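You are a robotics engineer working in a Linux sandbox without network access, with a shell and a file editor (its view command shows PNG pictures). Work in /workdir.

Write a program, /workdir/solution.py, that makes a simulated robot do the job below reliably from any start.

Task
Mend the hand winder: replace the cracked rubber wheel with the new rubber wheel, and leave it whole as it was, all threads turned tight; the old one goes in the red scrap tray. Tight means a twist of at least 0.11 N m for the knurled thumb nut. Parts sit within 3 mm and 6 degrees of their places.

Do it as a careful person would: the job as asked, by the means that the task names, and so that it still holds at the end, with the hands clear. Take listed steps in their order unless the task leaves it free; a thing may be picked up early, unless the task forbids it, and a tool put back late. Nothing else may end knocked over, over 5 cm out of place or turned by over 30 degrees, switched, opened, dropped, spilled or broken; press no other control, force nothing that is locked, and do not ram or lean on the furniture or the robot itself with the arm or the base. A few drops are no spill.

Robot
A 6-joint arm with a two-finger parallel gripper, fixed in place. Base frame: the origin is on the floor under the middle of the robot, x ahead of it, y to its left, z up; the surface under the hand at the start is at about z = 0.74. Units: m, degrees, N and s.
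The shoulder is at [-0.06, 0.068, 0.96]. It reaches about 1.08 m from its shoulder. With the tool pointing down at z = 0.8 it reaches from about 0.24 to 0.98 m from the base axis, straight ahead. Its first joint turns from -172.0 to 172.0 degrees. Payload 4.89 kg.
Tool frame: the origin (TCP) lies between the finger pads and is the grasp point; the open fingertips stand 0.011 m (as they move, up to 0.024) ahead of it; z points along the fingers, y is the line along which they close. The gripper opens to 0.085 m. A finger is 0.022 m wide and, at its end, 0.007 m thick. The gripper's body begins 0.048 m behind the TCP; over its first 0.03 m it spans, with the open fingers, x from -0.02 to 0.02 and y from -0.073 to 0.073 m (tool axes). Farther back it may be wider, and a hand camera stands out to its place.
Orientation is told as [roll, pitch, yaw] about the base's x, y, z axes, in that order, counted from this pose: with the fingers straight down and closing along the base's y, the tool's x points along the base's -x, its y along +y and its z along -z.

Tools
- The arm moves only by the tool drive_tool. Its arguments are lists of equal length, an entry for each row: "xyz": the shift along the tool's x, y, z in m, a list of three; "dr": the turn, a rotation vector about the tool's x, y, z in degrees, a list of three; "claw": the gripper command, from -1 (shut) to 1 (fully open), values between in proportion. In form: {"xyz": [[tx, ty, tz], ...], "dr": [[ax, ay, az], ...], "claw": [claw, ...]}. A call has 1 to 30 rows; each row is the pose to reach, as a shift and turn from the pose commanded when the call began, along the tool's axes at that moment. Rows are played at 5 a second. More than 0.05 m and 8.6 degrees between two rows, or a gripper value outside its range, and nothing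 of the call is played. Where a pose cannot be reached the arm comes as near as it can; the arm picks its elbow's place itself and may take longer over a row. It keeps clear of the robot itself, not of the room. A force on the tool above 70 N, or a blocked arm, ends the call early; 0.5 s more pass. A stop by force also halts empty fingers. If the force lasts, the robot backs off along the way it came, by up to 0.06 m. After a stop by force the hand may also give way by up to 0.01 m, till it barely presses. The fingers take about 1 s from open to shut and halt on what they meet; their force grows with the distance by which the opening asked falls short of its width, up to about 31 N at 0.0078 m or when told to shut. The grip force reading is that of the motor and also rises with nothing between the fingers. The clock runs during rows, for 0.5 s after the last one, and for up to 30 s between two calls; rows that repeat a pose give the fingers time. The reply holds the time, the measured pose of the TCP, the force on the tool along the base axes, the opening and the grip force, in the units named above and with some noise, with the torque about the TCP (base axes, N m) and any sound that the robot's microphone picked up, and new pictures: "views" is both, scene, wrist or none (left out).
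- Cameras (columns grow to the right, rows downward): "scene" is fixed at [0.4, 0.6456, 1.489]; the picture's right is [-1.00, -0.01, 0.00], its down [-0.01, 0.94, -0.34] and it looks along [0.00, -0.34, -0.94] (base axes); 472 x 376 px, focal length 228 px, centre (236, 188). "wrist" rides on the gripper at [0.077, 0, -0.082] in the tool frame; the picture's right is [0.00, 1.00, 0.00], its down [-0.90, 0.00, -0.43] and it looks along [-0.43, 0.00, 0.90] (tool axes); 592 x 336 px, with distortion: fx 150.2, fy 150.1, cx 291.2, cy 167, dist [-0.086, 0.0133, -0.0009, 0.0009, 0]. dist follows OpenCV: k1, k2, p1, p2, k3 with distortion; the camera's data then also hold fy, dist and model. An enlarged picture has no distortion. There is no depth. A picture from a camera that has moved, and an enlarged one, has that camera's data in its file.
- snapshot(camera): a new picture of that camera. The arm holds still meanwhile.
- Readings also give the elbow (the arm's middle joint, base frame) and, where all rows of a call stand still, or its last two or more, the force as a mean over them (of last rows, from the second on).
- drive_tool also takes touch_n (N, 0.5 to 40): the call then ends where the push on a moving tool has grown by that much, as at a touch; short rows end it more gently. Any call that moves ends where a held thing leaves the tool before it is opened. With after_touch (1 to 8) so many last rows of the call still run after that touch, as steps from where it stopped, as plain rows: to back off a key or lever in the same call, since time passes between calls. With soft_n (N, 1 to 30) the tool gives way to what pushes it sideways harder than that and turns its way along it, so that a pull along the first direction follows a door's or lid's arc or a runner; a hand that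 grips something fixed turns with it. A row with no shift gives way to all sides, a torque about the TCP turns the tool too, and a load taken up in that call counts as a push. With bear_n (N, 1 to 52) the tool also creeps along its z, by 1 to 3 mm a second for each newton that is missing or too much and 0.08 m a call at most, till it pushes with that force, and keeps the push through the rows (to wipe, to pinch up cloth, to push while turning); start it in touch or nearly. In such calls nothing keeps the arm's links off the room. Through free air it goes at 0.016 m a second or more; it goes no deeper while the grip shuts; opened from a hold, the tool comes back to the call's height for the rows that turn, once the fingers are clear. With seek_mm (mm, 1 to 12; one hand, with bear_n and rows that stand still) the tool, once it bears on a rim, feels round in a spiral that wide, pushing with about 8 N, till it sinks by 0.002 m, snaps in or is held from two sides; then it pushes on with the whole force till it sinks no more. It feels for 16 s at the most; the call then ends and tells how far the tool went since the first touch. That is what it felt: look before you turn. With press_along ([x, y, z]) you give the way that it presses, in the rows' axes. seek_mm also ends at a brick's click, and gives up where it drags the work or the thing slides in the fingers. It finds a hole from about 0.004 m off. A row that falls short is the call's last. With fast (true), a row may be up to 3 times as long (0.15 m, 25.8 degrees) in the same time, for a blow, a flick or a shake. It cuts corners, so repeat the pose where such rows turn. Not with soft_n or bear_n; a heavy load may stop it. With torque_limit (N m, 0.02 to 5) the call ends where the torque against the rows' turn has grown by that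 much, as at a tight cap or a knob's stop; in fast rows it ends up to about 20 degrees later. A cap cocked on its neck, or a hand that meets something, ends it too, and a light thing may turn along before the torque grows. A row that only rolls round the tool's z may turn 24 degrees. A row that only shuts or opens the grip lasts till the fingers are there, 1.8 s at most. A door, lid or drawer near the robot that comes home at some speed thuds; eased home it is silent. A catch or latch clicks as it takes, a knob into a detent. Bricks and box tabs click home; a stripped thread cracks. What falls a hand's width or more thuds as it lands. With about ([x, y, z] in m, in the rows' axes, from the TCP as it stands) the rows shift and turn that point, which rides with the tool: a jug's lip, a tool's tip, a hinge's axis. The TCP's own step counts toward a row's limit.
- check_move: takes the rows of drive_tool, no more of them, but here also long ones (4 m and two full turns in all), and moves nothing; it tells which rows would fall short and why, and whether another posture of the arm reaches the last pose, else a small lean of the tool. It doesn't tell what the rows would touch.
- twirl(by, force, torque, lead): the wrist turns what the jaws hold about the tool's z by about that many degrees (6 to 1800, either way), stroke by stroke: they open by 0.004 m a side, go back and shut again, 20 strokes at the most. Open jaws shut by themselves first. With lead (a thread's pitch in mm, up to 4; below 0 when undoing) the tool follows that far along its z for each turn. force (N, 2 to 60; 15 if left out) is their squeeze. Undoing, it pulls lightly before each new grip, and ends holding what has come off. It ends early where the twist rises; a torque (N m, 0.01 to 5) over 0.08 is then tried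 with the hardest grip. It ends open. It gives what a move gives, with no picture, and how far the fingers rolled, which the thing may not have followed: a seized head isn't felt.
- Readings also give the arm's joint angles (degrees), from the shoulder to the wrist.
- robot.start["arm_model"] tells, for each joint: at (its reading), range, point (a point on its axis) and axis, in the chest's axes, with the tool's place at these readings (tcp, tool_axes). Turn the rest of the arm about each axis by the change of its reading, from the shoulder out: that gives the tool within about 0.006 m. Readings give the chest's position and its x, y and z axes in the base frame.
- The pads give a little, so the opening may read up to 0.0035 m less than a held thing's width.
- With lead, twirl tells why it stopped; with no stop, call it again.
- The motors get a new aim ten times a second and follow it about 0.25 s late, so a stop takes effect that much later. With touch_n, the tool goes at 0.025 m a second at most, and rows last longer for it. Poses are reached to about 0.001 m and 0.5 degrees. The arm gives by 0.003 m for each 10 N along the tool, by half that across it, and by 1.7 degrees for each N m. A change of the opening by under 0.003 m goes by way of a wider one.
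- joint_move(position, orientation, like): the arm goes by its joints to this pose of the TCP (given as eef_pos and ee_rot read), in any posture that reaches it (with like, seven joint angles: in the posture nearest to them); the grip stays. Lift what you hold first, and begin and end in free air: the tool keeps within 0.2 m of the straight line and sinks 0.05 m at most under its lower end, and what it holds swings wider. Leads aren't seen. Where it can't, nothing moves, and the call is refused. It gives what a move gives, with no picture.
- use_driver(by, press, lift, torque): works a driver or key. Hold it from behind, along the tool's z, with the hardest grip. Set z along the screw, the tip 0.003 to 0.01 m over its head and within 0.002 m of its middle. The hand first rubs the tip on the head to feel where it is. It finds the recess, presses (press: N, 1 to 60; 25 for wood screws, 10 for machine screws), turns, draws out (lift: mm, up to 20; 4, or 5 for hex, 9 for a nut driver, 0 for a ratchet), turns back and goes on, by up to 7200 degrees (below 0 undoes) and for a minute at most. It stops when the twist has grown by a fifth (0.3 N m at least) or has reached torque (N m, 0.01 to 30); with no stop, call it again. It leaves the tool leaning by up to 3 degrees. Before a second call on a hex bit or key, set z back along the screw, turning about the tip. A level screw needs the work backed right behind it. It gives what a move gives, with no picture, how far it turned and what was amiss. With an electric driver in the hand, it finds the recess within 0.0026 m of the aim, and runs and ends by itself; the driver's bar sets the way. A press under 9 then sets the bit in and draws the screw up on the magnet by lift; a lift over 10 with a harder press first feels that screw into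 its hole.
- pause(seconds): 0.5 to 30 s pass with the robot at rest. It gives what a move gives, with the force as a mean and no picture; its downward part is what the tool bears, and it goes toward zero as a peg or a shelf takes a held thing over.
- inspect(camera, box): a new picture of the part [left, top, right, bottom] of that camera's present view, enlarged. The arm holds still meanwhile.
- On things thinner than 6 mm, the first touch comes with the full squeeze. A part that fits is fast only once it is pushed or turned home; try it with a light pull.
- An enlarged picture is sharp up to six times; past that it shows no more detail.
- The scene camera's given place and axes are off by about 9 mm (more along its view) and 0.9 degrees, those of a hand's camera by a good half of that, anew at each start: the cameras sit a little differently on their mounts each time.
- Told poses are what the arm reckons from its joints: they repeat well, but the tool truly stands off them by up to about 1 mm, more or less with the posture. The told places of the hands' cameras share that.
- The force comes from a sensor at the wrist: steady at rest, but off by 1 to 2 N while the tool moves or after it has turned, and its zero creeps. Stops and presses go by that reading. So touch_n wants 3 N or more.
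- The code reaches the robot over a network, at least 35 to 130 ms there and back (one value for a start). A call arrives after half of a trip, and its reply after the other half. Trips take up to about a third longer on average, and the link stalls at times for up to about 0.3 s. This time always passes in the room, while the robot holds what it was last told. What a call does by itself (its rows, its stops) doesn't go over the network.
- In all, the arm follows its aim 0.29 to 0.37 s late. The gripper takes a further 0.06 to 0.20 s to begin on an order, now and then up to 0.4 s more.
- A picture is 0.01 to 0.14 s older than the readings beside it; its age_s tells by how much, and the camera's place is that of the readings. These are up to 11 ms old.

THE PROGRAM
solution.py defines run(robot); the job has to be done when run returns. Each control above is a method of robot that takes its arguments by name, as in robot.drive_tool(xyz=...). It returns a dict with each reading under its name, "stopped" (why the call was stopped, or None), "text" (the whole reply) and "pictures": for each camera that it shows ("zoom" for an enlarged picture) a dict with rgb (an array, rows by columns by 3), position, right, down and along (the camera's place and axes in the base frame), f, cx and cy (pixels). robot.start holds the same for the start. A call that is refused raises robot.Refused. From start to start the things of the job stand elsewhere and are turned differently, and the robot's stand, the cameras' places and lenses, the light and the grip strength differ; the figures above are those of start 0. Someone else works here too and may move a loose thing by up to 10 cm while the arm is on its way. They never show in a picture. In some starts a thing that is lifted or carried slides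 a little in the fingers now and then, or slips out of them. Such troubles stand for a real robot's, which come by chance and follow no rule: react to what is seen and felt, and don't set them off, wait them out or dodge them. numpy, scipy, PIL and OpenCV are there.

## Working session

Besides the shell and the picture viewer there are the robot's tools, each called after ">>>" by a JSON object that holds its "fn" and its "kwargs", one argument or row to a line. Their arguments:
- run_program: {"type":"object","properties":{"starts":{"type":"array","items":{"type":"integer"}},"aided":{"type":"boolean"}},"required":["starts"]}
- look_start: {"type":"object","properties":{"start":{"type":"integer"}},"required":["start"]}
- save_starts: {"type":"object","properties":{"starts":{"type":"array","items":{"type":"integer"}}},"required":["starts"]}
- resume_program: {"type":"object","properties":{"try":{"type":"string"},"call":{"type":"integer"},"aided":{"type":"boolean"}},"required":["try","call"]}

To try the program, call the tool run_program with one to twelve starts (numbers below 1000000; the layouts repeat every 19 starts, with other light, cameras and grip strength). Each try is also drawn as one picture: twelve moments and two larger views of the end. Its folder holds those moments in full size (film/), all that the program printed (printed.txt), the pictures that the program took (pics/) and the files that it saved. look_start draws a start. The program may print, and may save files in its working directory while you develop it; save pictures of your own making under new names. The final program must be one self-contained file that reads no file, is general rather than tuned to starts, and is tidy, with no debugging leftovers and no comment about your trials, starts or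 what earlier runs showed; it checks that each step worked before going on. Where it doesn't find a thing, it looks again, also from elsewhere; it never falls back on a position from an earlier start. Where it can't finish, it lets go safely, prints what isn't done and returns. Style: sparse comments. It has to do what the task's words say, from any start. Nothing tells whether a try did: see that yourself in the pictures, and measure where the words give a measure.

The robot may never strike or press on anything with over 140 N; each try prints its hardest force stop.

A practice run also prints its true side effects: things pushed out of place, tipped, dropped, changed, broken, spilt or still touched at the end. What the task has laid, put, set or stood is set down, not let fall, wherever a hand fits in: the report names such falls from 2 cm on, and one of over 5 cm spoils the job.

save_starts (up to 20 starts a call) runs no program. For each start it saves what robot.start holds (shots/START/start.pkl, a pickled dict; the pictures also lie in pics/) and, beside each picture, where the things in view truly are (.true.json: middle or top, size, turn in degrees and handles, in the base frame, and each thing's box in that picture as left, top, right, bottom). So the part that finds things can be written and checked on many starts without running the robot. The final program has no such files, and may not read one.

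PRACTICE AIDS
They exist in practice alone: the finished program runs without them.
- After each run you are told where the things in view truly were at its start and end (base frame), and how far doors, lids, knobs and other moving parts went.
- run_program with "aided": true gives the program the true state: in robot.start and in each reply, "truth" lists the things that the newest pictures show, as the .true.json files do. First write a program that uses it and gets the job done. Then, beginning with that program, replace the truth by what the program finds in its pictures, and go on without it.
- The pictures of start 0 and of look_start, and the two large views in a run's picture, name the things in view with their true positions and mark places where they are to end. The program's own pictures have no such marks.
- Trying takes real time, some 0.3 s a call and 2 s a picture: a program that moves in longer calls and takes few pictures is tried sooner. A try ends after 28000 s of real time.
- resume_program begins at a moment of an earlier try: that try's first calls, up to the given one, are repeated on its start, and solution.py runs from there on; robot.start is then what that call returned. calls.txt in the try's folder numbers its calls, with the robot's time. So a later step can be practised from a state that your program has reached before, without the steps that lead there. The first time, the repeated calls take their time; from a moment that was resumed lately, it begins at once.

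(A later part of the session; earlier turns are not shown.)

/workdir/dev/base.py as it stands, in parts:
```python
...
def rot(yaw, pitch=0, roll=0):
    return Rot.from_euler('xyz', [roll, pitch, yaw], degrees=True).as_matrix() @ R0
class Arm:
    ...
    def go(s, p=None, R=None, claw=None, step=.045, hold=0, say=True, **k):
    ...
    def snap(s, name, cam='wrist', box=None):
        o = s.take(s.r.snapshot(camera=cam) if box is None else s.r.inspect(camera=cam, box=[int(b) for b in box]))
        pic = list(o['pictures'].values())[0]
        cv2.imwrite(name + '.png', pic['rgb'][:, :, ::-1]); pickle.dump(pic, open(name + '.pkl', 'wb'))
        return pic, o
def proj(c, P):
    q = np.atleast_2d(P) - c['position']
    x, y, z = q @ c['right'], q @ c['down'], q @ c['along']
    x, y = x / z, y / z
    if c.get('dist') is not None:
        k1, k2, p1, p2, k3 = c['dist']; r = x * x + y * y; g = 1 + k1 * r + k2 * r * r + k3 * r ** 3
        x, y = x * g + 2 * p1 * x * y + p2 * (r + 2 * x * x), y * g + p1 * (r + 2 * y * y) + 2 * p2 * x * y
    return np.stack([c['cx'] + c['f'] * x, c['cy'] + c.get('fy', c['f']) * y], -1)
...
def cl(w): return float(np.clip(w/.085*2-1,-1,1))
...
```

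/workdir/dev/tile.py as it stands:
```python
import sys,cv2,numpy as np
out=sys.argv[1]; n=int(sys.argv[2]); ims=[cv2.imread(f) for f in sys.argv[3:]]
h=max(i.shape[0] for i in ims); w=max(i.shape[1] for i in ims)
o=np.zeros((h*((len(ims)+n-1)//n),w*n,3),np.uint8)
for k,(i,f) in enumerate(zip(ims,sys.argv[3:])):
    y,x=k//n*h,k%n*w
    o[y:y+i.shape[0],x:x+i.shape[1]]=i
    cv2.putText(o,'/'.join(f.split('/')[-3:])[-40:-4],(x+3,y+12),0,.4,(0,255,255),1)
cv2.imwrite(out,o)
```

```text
cal1 [('new rub', [0.533, 0.639, 0.746], 0, 126.0), ('brass b', [0.534, 0.717, 0.775], 0, 0.0), ('knurled', [0.534, 0.717, 0.788], 0, 0.0), ('cracked', [0.534, 0.717, 0.763], 0, 0.0)]
go [0.534 0.717 0.85 ] -> [0.5338, 0.7172, 0.8505] [-0.1, -0.3, 90.2] F [1.7, 3.3, -3.4] [-0.33, 0.15, -0.06] w 0.0408 0.0 None t 18.6
cal2 [('new rub', [0.533, 0.639, 0.746], 0, 126.0), ('brass b', [0.534, 0.717, 0.775], 0, 0.0), ('knurled', [0.534, 0.717, 0.788], 0, 0.0), ('cracked', [0.534, 0.717, 0.763], 0, 0.0)]
go [0.534 0.717 0.85 ] -> [0.5337, 0.7172, 0.8502] [0.0, 0.1, 0.0] F [0.1, -0.2, 0.3] [0.04, -0.01, -0.01] w 0.0408 0.1 None t 22.1
cal3 [('new rub', [0.533, 0.639, 0.746], 0, 126.0), ('brass b', [0.534, 0.717, 0.775], 0, 0.0), ('knurled', [0.534, 0.717, 0.788], 0, 0.0), ('cracked', [0.534, 0.717, 0.763], 0, 0.0)]

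start 17: the program ran to its end; ended at 22 s after 24 calls; force stops 1, the hardest at 70 N; side effects: none; picture: runs/009_start17/film.png
truly, at the start (base frame, m): new rubber wheel middle [0.309, 0.678, 0.746], turned 86.0 degrees; brass bobbin middle [0.334, 0.617, 0.775], turned 0.0 degrees; knurled thumb nut middle [0.334, 0.617, 0.788], turned 0.0 degrees; cracked rubber wheel middle [0.334, 0.617, 0.763], turned 0.0 degrees; red scrap tray top [0.464, 0.482, 0.744], turned 180.0 degrees; red scrap tray middle [0.464, 0.482, 0.752], turned 0.0 degrees
truly, at the end (base frame, m): new rubber wheel middle [0.309, 0.678, 0.746], turned 86.0 degrees; brass bobbin middle [0.334, 0.617, 0.775], turned 0.0 degrees; knurled thumb nut middle [0.334, 0.617, 0.788], turned 0.0 degrees; cracked rubber wheel middle [0.334, 0.617, 0.763], turned 0.0 degrees; red scrap tray top [0.464, 0.482, 0.744], turned 180.0 degrees; winder reel middle [0.4, 0.631, 0.779], turned -180.0 degrees; winder crank middle [0.266, 0.617, 0.764], turned to 0.0 degrees (shut 0.0, open 360.0); winder leaflet middle [0.337, 0.824, 0.873], turned 1.0 degrees; red scrap tray middle [0.464, 0.482, 0.752], turned 0.0 degrees; blue spares tray middle [0.169, 0.482, 0.748], turned 0.0 degrees
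truly, parts that move: winder crank turns from 0 (shut) to 360 (open) degrees: 0 at the start, 0 to 0 on the way, 0 at the end; green pattern dial turns from -60 (shut) to 60 (open) degrees: -60 at the start, -60 to -60 on the way, -60 at the end
go [0.4333 0.1878 1.08  ] -> [0.4335, 0.1881, 1.0802] [0.0, -0.2, 0.2] F [0.4, -0.2, -0.2] [0.04, 0.07, 0.01] w 0.0408 0.1 None t 1.1
go [0.034 0.457 1.08 ] -> [0.2567, 0.3071, 1.0799] [0.1, -0.1, 40.1] F [0.3, -1.5, -1.1] [0.26, 0.02, -0.06] w 0.0408 0.1 None t 3.1
go [0.194 0.637 1.08 ] -> [0.4975, 0.2998, 1.0799] [0.2, 0.0, 40.0] F [0.0, -0.9, -1.0] [0.16, -0.02, -0.06] w 0.0408 0.0 None t 5.5
go [0.374 0.457 1.08 ] -> [0.4744, 0.0463, 1.08] [0.2, -0.1, 40.0] F [0.2, -1.1, -1.5] [0.2, 0.04, -0.08] w 0.0408 0.0 None t 7.9
go [0.334 0.617 0.93 ] -> [0.5477, 0.1469, 0.9657] [0.0, 0.5, 39.5] F [-0.1, -0.9, -1.5] [0.17, -0.01, -0.04] w 0.0408 0.1 stopped in row 6: the force on the tool passed its limit at 70 N (the readings are from after the stop); the commanded pose is now the measured one t 10.0
cal0 [('new rub', [0.309, 0.678, 0.746], 0, 86.0), ('brass b', [0.334, 0.617, 0.775], 0, 0.0), ('knurled', [0.334, 0.617, 0.788], 0, 0.0), ('cracked', [0.334, 0.617, 0.763], 0, 0.0)]
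go [0.334 0.617 0.85 ] -> [0.3308, 0.6159, 0.8509] [-0.1, -0.7, -179.9] F [-0.3, -4.4, -3.3] [0.8, -0.08, -0.19] w 0.0397 0.1 None t 14.8
cal1 [('new rub', [0.309, 0.678, 0.746], 0, 86.0), ('brass b', [0.334, 0.617, 0.775], 0, 0.0), ('knurled', [0.334, 0.617, 0.788], 0, 0.0), ('cracked', [0.334, 0.617, 0.763], 0, 0.0)]
go [0.334 0.617 0.85 ] -> [0.3312, 0.6159, 0.8513] [0.6, 0.0, 90.2] F [0.2, -2.6, -2.3] [0.48, 0.01, -0.13] w 0.0397 0.1 None t 18.4
cal2 [('new rub', [0.309, 0.678, 0.746], 0, 86.0), ('brass b', [0.334, 0.617, 0.775], 0, 0.0), ('knurled', [0.334, 0.617, 0.788], 0, 0.0), ('cracked', [0.334, 0.617, 0.763], 0, 0.0)]
go [0.334 0.617 0.85 ] -> [0.3311, 0.616, 0.8514] [0.0, 0.5, 0.3] F [0.4, 0.0, 0.2] [-0.01, 0.05, 0.0] w 0.0397 0.1 None t 22.0
cal3 [('new rub', [0.309, 0.678, 0.746], 0, 86.0), ('brass b', [0.334, 0.617, 0.775], 0, 0.0), ('knurled', [0.334, 0.617, 0.788], 0, 0.0), ('cracked', [0.334, 0.617, 0.763], 0, 0.0)]

start 18: the program ran to its end; ended at 22 s after 24 calls; force stops 0; side effects: none; picture: runs/009_start18/film.png
truly, at the start (base frame, m): new rubber wheel middle [0.301, 0.616, 0.746], turned 35.0 degrees; knurled thumb nut middle [0.484, 0.617, 0.788], turned 0.0 degrees; red scrap tray top [0.438, 0.49, 0.744], turned 2.0 degrees; green pattern dial middle [0.163, 0.535, 0.896], turned to -60.0 degrees (shut -60.0, open 60.0); cream lifter lever middle [0.038, 0.576, 0.893], turned to 0.0 degrees (shut 0.0, open 55.0); blue spares tray middle [0.319, 0.482, 0.748], turned 0.0 degrees; red scrap tray middle [0.438, 0.49, 0.752], turned -178.0 degrees; spare machine foot holder middle [-0.032, 0.603, 0.854], slid to 0.0 (shut 0.0, open 0.009)
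truly, at the end (base frame, m): new rubber wheel middle [0.301, 0.616, 0.746], turned 35.0 degrees; brass bobbin middle [0.484, 0.617, 0.775], turned 0.0 degrees; knurled thumb nut middle [0.484, 0.617, 0.788], turned 0.0 degrees; cracked rubber wheel middle [0.484, 0.617, 0.763], turned 0.0 degrees; red scrap tray top [0.438, 0.49, 0.744], turned 2.0 degrees; winder reel middle [0.55, 0.631, 0.779], turned -180.0 degrees; winder crank middle [0.416, 0.617, 0.764], turned to 0.0 degrees (shut 0.0, open 360.0); red scrap tray middle [0.438, 0.49, 0.752], turned -178.0 degrees; winder leaflet middle [0.511, 0.807, 0.873], turned -4.0 degrees; blue spares tray middle [0.319, 0.482, 0.748], turned 0.0 degrees; green pattern dial middle [0.163, 0.535, 0.896], turned to -60.0 degrees (shut -60.0, open 60.0)
truly, parts that move: green pattern dial turns from -60 (shut) to 60 (open) degrees: -60 at the start, -60 to -60 on the way, -60 at the end; cream lifter lever turns from 0 (shut) to 55 (open) degrees: 0 at the start, 0 to 0 on the way, 0 at the end; spare machine foot holder slides from 0 (shut) to 9 (open) mm: 0 at the start, 0 to 0 on the way, 0 at the end; winder crank turns from 0 (shut) to 360 (open) degrees: 0 at the start, 0 to 0 on the way, 0 at the end
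go [0.2533 0.3749 1.1121] -> [0.2534, 0.3749, 1.112] [-0.1, 0.0, 0.0] F [-0.2, 0.0, -0.1] [0.0, -0.02, 0.0] w 0.0408 0.0 None t 1.5
go [0.184 0.457 1.08 ] -> [0.1843, 0.4571, 1.0796] [0.1, 0.1, 89.9] F [3.0, -3.9, -2.3] [0.57, 0.27, -0.15] w 0.0408 0.0 None t 4.8
go [0.344 0.637 1.08 ] -> [0.3442, 0.6368, 1.0794] [0.2, 0.1, 89.8] F [2.5, -3.8, -2.2] [0.57, 0.19, -0.16] w 0.0408 0.0 None t 7.0
go [0.524 0.457 1.08 ] -> [0.5241, 0.457, 1.0796] [0.2, 0.0, 89.8] F [2.3, -3.6, -2.3] [0.51, 0.18, -0.16] w 0.0408 0.0 None t 9.2
go [0.484 0.617 0.93 ] -> [0.4833, 0.6168, 0.9295] [0.2, 0.1, 89.8] F [2.6, -3.4, -2.3] [0.51, 0.23, -0.17] w 0.0408 0.0 None t 11.3
cal0 [('new rub', [0.301, 0.616, 0.746], 0, 35.0), ('knurled', [0.484, 0.617, 0.788], 0, 0.0), ('cracked', [0.484, 0.617, 0.763], 0, 0.0)]
go [0.484 0.617 0.85 ] -> [0.4837, 0.617, 0.85] [0.1, 0.1, -180.0] F [4.0, -5.1, -2.6] [0.74, 0.32, -0.22] w 0.0408 0.1 None t 14.7
cal1 [('new rub', [0.301, 0.616, 0.746], 0, 35.0), ('brass b', [0.484, 0.617, 0.775], 0, 0.0), ('knurled', [0.484, 0.617, 0.788], 0, 0.0), ('cracked', [0.484, 0.617, 0.763], 0, 0.0)]
go [0.484 0.617 0.85 ] -> [0.4836, 0.617, 0.8503] [0.0, 0.2, 90.0] F [2.6, -4.0, -1.7] [0.58, 0.19, -0.17] w 0.0408 0.1 None t 18.1
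cal2 [('new rub', [0.301, 0.616, 0.746], 0, 35.0), ('brass b', [0.484, 0.617, 0.775], 0, 0.0), ('knurled', [0.484, 0.617, 0.788], 0, 0.0), ('cracked', [0.484, 0.617, 0.763], 0, 0.0)]
go [0.484 0.617 0.85 ] -> [0.4838, 0.6172, 0.85] [0.0, -0.2, 0.0] F [0.4, -0.1, -0.1] [0.02, 0.05, 0.02] w 0.0408 0.1 None t 21.5
cal3 [('new rub', [0.301, 0.616, 0.746], 0, 35.0), ('brass b', [0.484, 0.617, 0.775], 0, 0.0), ('knurled', [0.484, 0.617, 0.788], 0, 0.0), ('cracked', [0.484, 0.617, 0.763], 0, 0.0)]
```

```bash
cd /workdir/runs; python3 ../dev/tile.py ../v/a.png 3 $(for s in 0 5 12 18; do echo 009_start$s/sv{0,1,2}.png; done); python3 - <<'EOF'
import cv2,glob,numpy as np
ims=[]
for s in [0,1,2,5,6,8,10,12,15,17,18]:
    col=[]
    for n in ['cal0z','cal1z','cal2z','cal3z','sv0z','sv1z']:
        im=cv2.imread(f'009_start{s}/{n}.png'); h,w=im.shape[:2]
        col.append(cv2.resize(im[h//2-110:h//2+110,w//2-110:w//2+110],(170,170),interpolation=cv2.INTER_AREA))
    ims.append(np.vstack(col))
cv2.imwrite('../v/b.png',np.hstack(ims))
EOF
```

```text
(no output)
```

View /workdir/v/a.png

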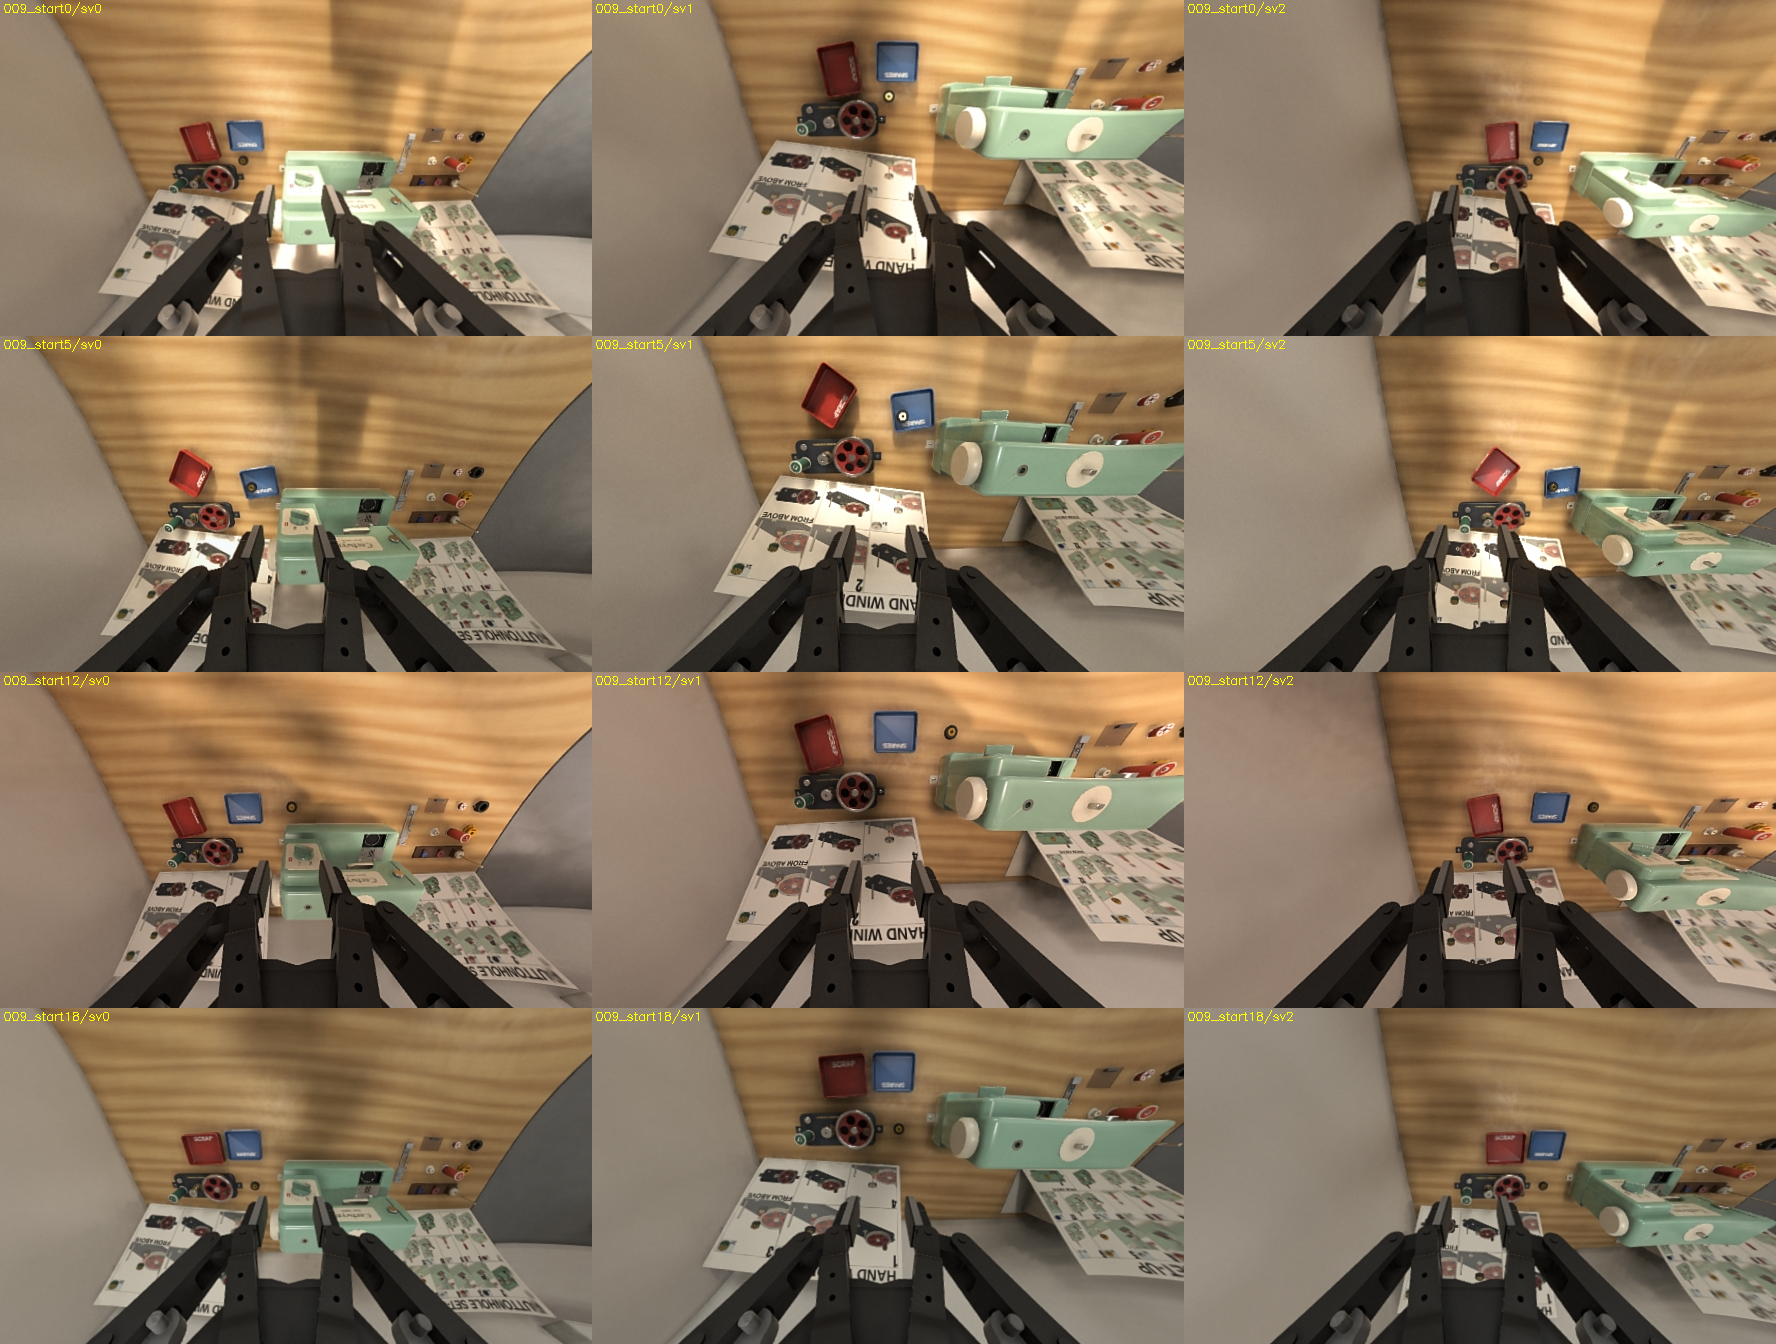

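View /workdir/v/b.png

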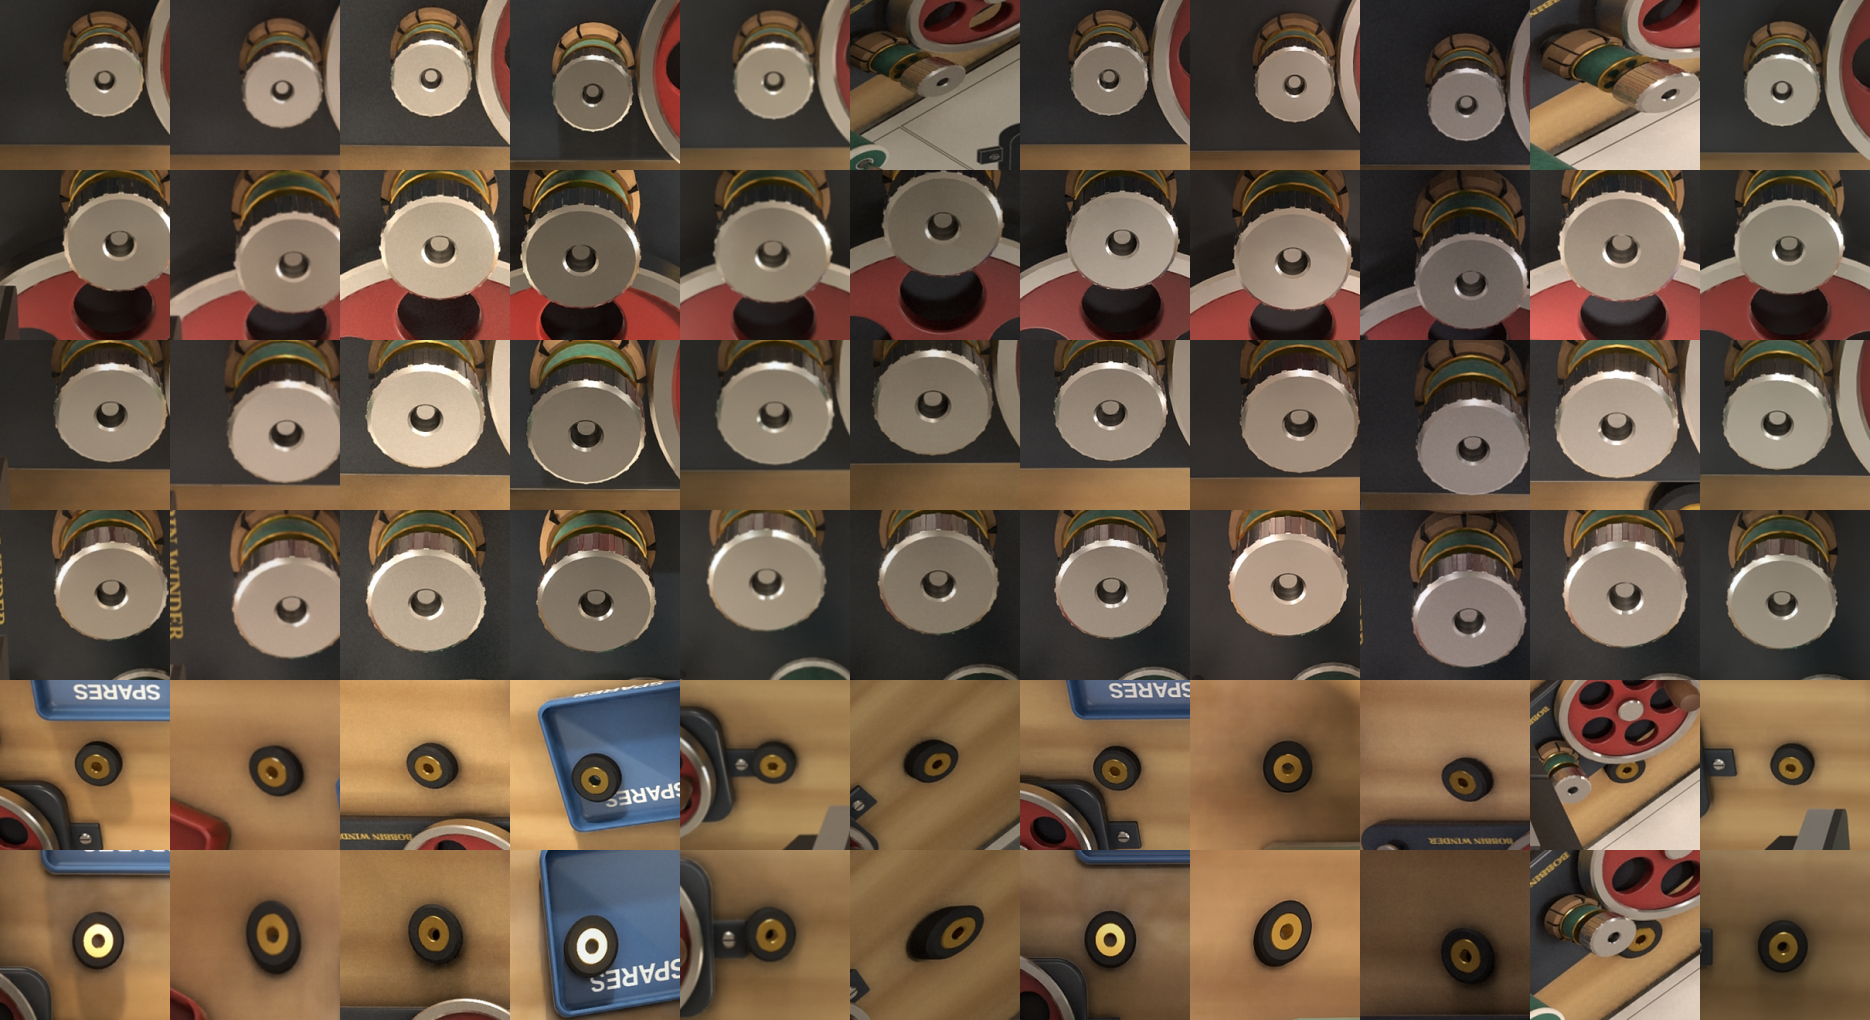

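```bash
cd /workdir; cat dev/base.py > solution.py; cat >> solution.py <<'EOF'
def run(robot):
    a = Arm(robot)
    def chk(tag, poses):
        o = robot.check_move(xyz=[(a.R.T@(np.array(p)-a.p)).tolist() for p,R in poses], dr=[Rot.from_matrix(a.R.T@R).as_rotvec(degrees=True).tolist() for p,R in poses], claw=[1.]*len(poses))
        print(tag, {k:v for k,v in o.items() if k not in('pictures','text','truth')})
    chk('a', [([-.016,.507,1.08], rot(90))])
    chk('ok', [([.5,.4,1.08], rot(90))])
    for z in (1.08,.95,.85,.77):
        for yaw in (45,135):
            lim=None
            for r in np.arange(.44,.24,-.02):
                P=[([.06+.5*.707,.5*.707,z], rot(yaw)),([.06+r*.707,r*.707,z], rot(yaw))]
                o = robot.check_move(xyz=[(a.R.T@(np.array(p)-a.p)).tolist() for p,R in P], dr=[Rot.from_matrix(a.R.T@R).as_rotvec(degrees=True).tolist() for p,R in P], claw=[1.]*2)
                if 'short' in o['text'] : lim=(round(r,2),o['text'][:110]); break
            print(z,yaw,lim)
    sc=robot.start['pictures']['scene']
    for i,yaw in enumerate([-25,65]):
        a.go([.45,.47,1.17], rot(yaw), claw=cl(.04), say=False)
        u,v=proj(sc,a.p+[0,0,.06])[0]
        a.go([.45,.47,1.05], say=False)
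        u,v=proj(sc,a.p+[0,0,.12])[0]
        a.snap(f'h{i}','scene',[u-75,max(0,v-75),u+75,v+75])
    a.go([.3,.62,1.06], rot(90), say=False)
    a.go([.284-.12,.667+.14,1.07], rot(170), say=False); a.snap('back')
    a.go([.284-.1,.667-.1,1.07], rot(170), say=False)
    a.go([.284-.1,.667-.1,.9], rot(170,-40), say=False); a.snap('mach')
EOF
```

```text
(no output)
```

>>> {"fn": "run_program", "kwargs": {
  "starts": [8]
}}

```text
start 8: the program ran to its end; ended at 23 s after 94 calls; force stops 0; side effects: none; picture: runs/010_start8/film.png
truly, at the start (base frame, m): new rubber wheel middle [0.103, 0.678, 0.746], turned 140.0 degrees; brass bobbin middle [0.284, 0.667, 0.775], turned 0.0 degrees; knurled thumb nut middle [0.284, 0.667, 0.788], turned 0.0 degrees; cracked rubber wheel middle [0.284, 0.667, 0.763], turned 0.0 degrees; red scrap tray top [0.414, 0.532, 0.744], turned 180.0 degrees
truly, at the end (base frame, m): new rubber wheel middle [0.103, 0.678, 0.746], turned 140.0 degrees; brass bobbin middle [0.284, 0.667, 0.775], turned 0.0 degrees; knurled thumb nut middle [0.284, 0.667, 0.788], turned 0.0 degrees; cracked rubber wheel middle [0.284, 0.667, 0.763], turned 0.0 degrees; winder crank middle [0.216, 0.667, 0.764], turned to 0.0 degrees (shut 0.0, open 360.0); blue spares tray middle [0.119, 0.532, 0.748], turned 0.0 degrees; green pattern dial middle [-0.037, 0.585, 0.896], turned to -60.0 degrees (shut -60.0, open 60.0); winder reel middle [0.35, 0.681, 0.779], turned 180.0 degrees; red scrap tray middle [0.414, 0.532, 0.752], turned 0.0 degrees; winder leaflet middle [0.231, 0.872, 0.873], turned 0.0 degrees
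truly, parts that move: winder crank turns from 0 (shut) to 360 (open) degrees: 0 at the start, 0 to 0 on the way, 0 at the end; green pattern dial turns from -60 (shut) to 60 (open) degrees: -60 at the start, -60 to -60 on the way, -60 at the end
a {'stopped': None, 'would fall short': "row 1 (row 1: the arm would meet the robot's body; short by 0.338 m and 54.0 degrees; another posture of the arm reaches the last pose)"}
ok {'stopped': None, 'every row is in reach': ''}
1.08 45 None
1.08 135 None
0.95 45 None
0.95 135 None
0.85 45 None
0.85 135 None
0.77 45 (np.float64(0.26), "would fall short: row 2 (row 2: the arm would meet the robot's body; short by 0.014 m and 0.0 degrees; no clea")
0.77 135 (np.float64(0.26), "would fall short: row 2 (row 2: the arm would meet the robot's body; short by 0.014 m and 0.0 degrees; no clea")
```

```bash
cd /workdir && ls && ls dev v runs && cat dev/base.py && cat dev/layouts.py && cat dev/tile.py
```

```text
dev
pics
runs
shots
solution.py
start0
v
dev:
base.py
layouts.py
tile.py

runs:
002_start1
003_start4
004_start4
006_start4
007_start4
008_start4
009_start0
009_start1
009_start10
009_start12
009_start15
009_start17
009_start18
009_start2
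009_start3
009_start5
009_start6
009_start8
010_start8

v:
a.png
b.png
scene0.png
scene1.png
wrist0.png
wrist1.png
import numpy as np, cv2, json, pickle
from scipy.spatial.transform import Rotation as Rot
R0 = np.diag([-1., 1., -1.])
def rot(yaw, pitch=0, roll=0):
    return Rot.from_euler('xyz', [roll, pitch, yaw], degrees=True).as_matrix() @ R0
class Arm:
    def __init__(s, robot):
        s.r = robot; s.last = robot.start; s.claw = 1.; s.sync(); s.T={}; s.n=0; s.take(robot.start)
    def sync(s):
        s.p = np.array(s.last['eef_pos']); e = s.last['ee_rot']; s.R = rot(e[2], e[1], e[0])
    def take(s, o):
        if 'eef_pos' in o: s.last = o
        for t in o.get('truth') or []: s.T[t['name']] = t
        return o
    def go(s, p=None, R=None, claw=None, step=.045, hold=0, say=True, **k):
        p = s.p if p is None else np.array(p, float); R = s.R if R is None else R
        if claw is not None: s.claw = claw
        while True:
            d = s.R.T @ (p - s.p); rv = Rot.from_matrix(s.R.T @ R).as_rotvec(degrees=True)
            n = max(1, int(np.ceil(max(np.linalg.norm(d) / step, np.linalg.norm(rv) / 8.))))
            m = min(n, 30 - hold)
            fr = [(i + 1) / n for i in range(m)]; fr += [fr[-1]] * hold
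            o = s.take(s.r.drive_tool(xyz=[(d * f).tolist() for f in fr], dr=[(rv * f).tolist() for f in fr], claw=[s.claw] * len(fr), **k))
            if say: print('go', np.round(p,4), '->', o['eef_pos'], o['ee_rot'], 'F', o['ft_force'], o['ft_torque'], 'w', o['width'], o['gripper_force'], o['stopped'], 't', o['time_s'])
            if o['stopped']:
                s.sync(); return o
            s.p = s.p + s.R @ d * fr[-1]; s.R = s.R @ Rot.from_rotvec(rv * fr[-1], degrees=True).as_matrix()
            if m == n: return o
    def snap(s, name, cam='wrist', box=None):
        o = s.take(s.r.snapshot(camera=cam) if box is None else s.r.inspect(camera=cam, box=[int(b) for b in box]))
        pic = list(o['pictures'].values())[0]
        cv2.imwrite(name + '.png', pic['rgb'][:, :, ::-1]); pickle.dump(pic, open(name + '.pkl', 'wb'))
        return pic, o
def proj(c, P):
    q = np.atleast_2d(P) - c['position']
    x, y, z = q @ c['right'], q @ c['down'], q @ c['along']
    x, y = x / z, y / z
    if c.get('dist') is not None:
        k1, k2, p1, p2, k3 = c['dist']; r = x * x + y * y; g = 1 + k1 * r + k2 * r * r + k3 * r ** 3
        x, y = x * g + 2 * p1 * x * y + p2 * (r + 2 * x * x), y * g + p1 * (r + 2 * y * y) + 2 * p2 * x * y
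    return np.stack([c['cx'] + c['f'] * x, c['cy'] + c.get('fy', c['f']) * y], -1)
def zoom(a, name, c, P, h, cam='wrist'):
    u, v = proj(c, P)[0]
    return a.snap(name, cam, [u - h, v - h, u + h, v + h])
def cl(w): return float(np.clip(w/.085*2-1,-1,1))
def show(tag,o):
    print(tag, o['eef_pos'], o['ee_rot'], 'F', o.get('mean force',o['ft_force']), o['ft_torque'], 'w', o['width'], o['gripper_force'], o['stopped'], 't', o['time_s'], {k:o[k] for k in o if k not in ('stopped', 'text', 'time_s', 'eef_pos', 'ee_rot', 'ft_force', 'mean force', 'ft_torque', 'width', 'gripper_force', 'joint angles', 'elbow', 'chest position', 'chest axes','truth','pictures',"joints allow a turn about the tool's z of")})
def rows(a, R, tag='rows', **k):
    o = a.take(a.r.drive_tool(xyz=[[0,0,float(r[0])] for r in R], dr=[[0,0,float(r[1])] for r in R], claw=[float(r[2]) for r in R], **k))
    show(tag,o); a.claw=R[-1][2]
    if o['stopped']: a.sync()
    else:
        a.p = a.p + a.R @ [0,0,R[-1][0]]; a.R = a.R @ Rot.from_rotvec([0,0,R[-1][1]], degrees=True).as_matrix()
    return o
def exact(a, p, R, n=3, claw=None):
    a.go(p, R, hold=2, claw=claw)
    for i in range(n):
        if np.linalg.norm(np.array(a.last['eef_pos'])-p)<.00025: break
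        a.sync(); a.go(p, R, hold=2)
def pics(a, name, P, h=36):
    c, o = a.snap(name); zoom(a, name+'z', c, P, h)
    json.dump({'truth':o.get('truth'),'pos':a.last['eef_pos'],'rot':a.last['ee_rot']},open(name+'.json','w'))
    print(name,[(t['name'][:7],t['centre'],t['tilt'],t['yaw']) for t in o.get('truth',[]) if t['name'][:4] in ('knur','bras','crac','new ')])
import json,pickle,glob
def load():
    L={}
    for d in glob.glob('/workdir/shots/*'):
        s=int(d.split('/')[-1]); T=L.setdefault(s%19,{})
        for c in ['scene','wrist']:
            for t in json.load(open(f'{d}/pics/000_{c}.true.json'))['things']:
                T[t['name']]=t
    out={}
    for k,T in L.items():
        if 'knurled thumb nut' in T: n=T['knurled thumb nut']; N=n['centre'][:2]; y=n['yaw']
        else: c=T['green pattern dial']['centre']; N=[round(c[0]+.321,3),round(c[1]+.082,3)]; y=0
        r=T['red scrap tray']
        out[k]=dict(N=N,yaw=y,W=T['new rubber wheel']['centre'],T=r.get('centre',r.get('top'))[:2],Tyaw=r['yaw'])
    return out
import sys,cv2,numpy as np
out=sys.argv[1]; n=int(sys.argv[2]); ims=[cv2.imread(f) for f in sys.argv[3:]]
h=max(i.shape[0] for i in ims); w=max(i.shape[1] for i in ims)
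o=np.zeros((h*((len(ims)+n-1)//n),w*n,3),np.uint8)
for k,(i,f) in enumerate(zip(ims,sys.argv[3:])):
    y,x=k//n*h,k%n*w
    o[y:y+i.shape[0],x:x+i.shape[1]]=i
    cv2.putText(o,'/'.join(f.split('/')[-3:])[-40:-4],(x+3,y+12),0,.4,(0,255,255),1)
cv2.imwrite(out,o)
```

```bash
cd /workdir && ls runs/010_start8 runs/009_start0 shots/0 shots/0/pics && cat shots/0/pics/*scene.true.json | head -150
```

```text
runs/009_start0:
T.json
cal0.json
cal0.pkl
cal0.png
cal0z.pkl
cal0z.png
cal1.json
cal1.pkl
cal1.png
cal1z.pkl
cal1z.png
cal2.json
cal2.pkl
cal2.png
cal2z.pkl
cal2z.png
cal3.json
cal3.pkl
cal3.png
cal3z.pkl
cal3z.png
calls.txt
film
film.png
hand.pkl
hand.png
pics
printed.txt
sc.pkl
sc.png
solution.py
sv0.pkl
sv0.png
sv0z.pkl
sv0z.png
sv1.pkl
sv1.png
sv1z.pkl
sv1z.png
sv2.pkl
sv2.png
sv2z.pkl
sv2z.png

runs/010_start8:
back.pkl
back.png
calls.txt
film
film.png
h0.pkl
h0.png
h1.pkl
h1.png
mach.pkl
mach.png
pics
printed.txt
solution.py

shots/0:
pics
start.pkl

shots/0/pics:
000_scene.json
000_scene.png
000_scene.true.json
000_wrist.json
000_wrist.png
000_wrist.true.json
{"time_s": 0.0, "things": [{"name": "new rubber wheel", "centre": [0.386, 0.558, 0.746], "size": [0.03, 0.03, 0.012], "yaw": -47.0, "tilt": 0, "foot_top_z": [0.74, 0.752], "box": [235, 238, 245, 248]}, {"name": "knurled thumb nut", "centre": [0.534, 0.617, 0.788], "size": [0.026, 0.026, 0.015], "yaw": 0.0, "tilt": 0, "foot_top_z": [0.781, 0.796], "box": [184, 258, 194, 267]}, {"name": "red scrap tray", "top": [0.503, 0.5, 0.744], "size": [0.1, 0.08], "yaw": -82.0}, {"name": "green pattern dial", "centre": [0.213, 0.535, 0.896], "handles": [[0.213, 0.53, 0.896]], "moves": "turns", "axis": [0.0, 1.0, 0.0], "pivot": [0.213, 0.542, 0.896], "now": -60.0, "shut_open": [-60.0, 60.0], "box": [300, 222, 317, 226]},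 {"name": "cream lifter lever", "centre": [0.088, 0.576, 0.893], "handles": [[0.109, 0.576, 0.895]], "moves": "turns", "axis": [0.0, 1.0, 0.0], "pivot": [0.064, 0.576, 0.891], "now": 0.0, "shut_open": [0.0, 55.0]}, {"name": "blue spares tray", "centre": [0.369, 0.482, 0.748], "size": [0.1, 0.085, 0.016], "yaw": 0.0, "tilt": 0, "foot_top_z": [0.74, 0.756], "box": [230, 206, 261, 233]}]}
```

```bash
cd /workdir && python dev/tile.py v/a.png 2 runs/010_start8/{h0,h1,back,mach}.png && python dev/tile.py v/b.png 3 runs/009_start0/{sc,sv0,sv0z,sv1,sv1z,sv2,sv2z,cal0,cal0z,cal1,cal1z,hand}.png
```

```text
(no output)
```

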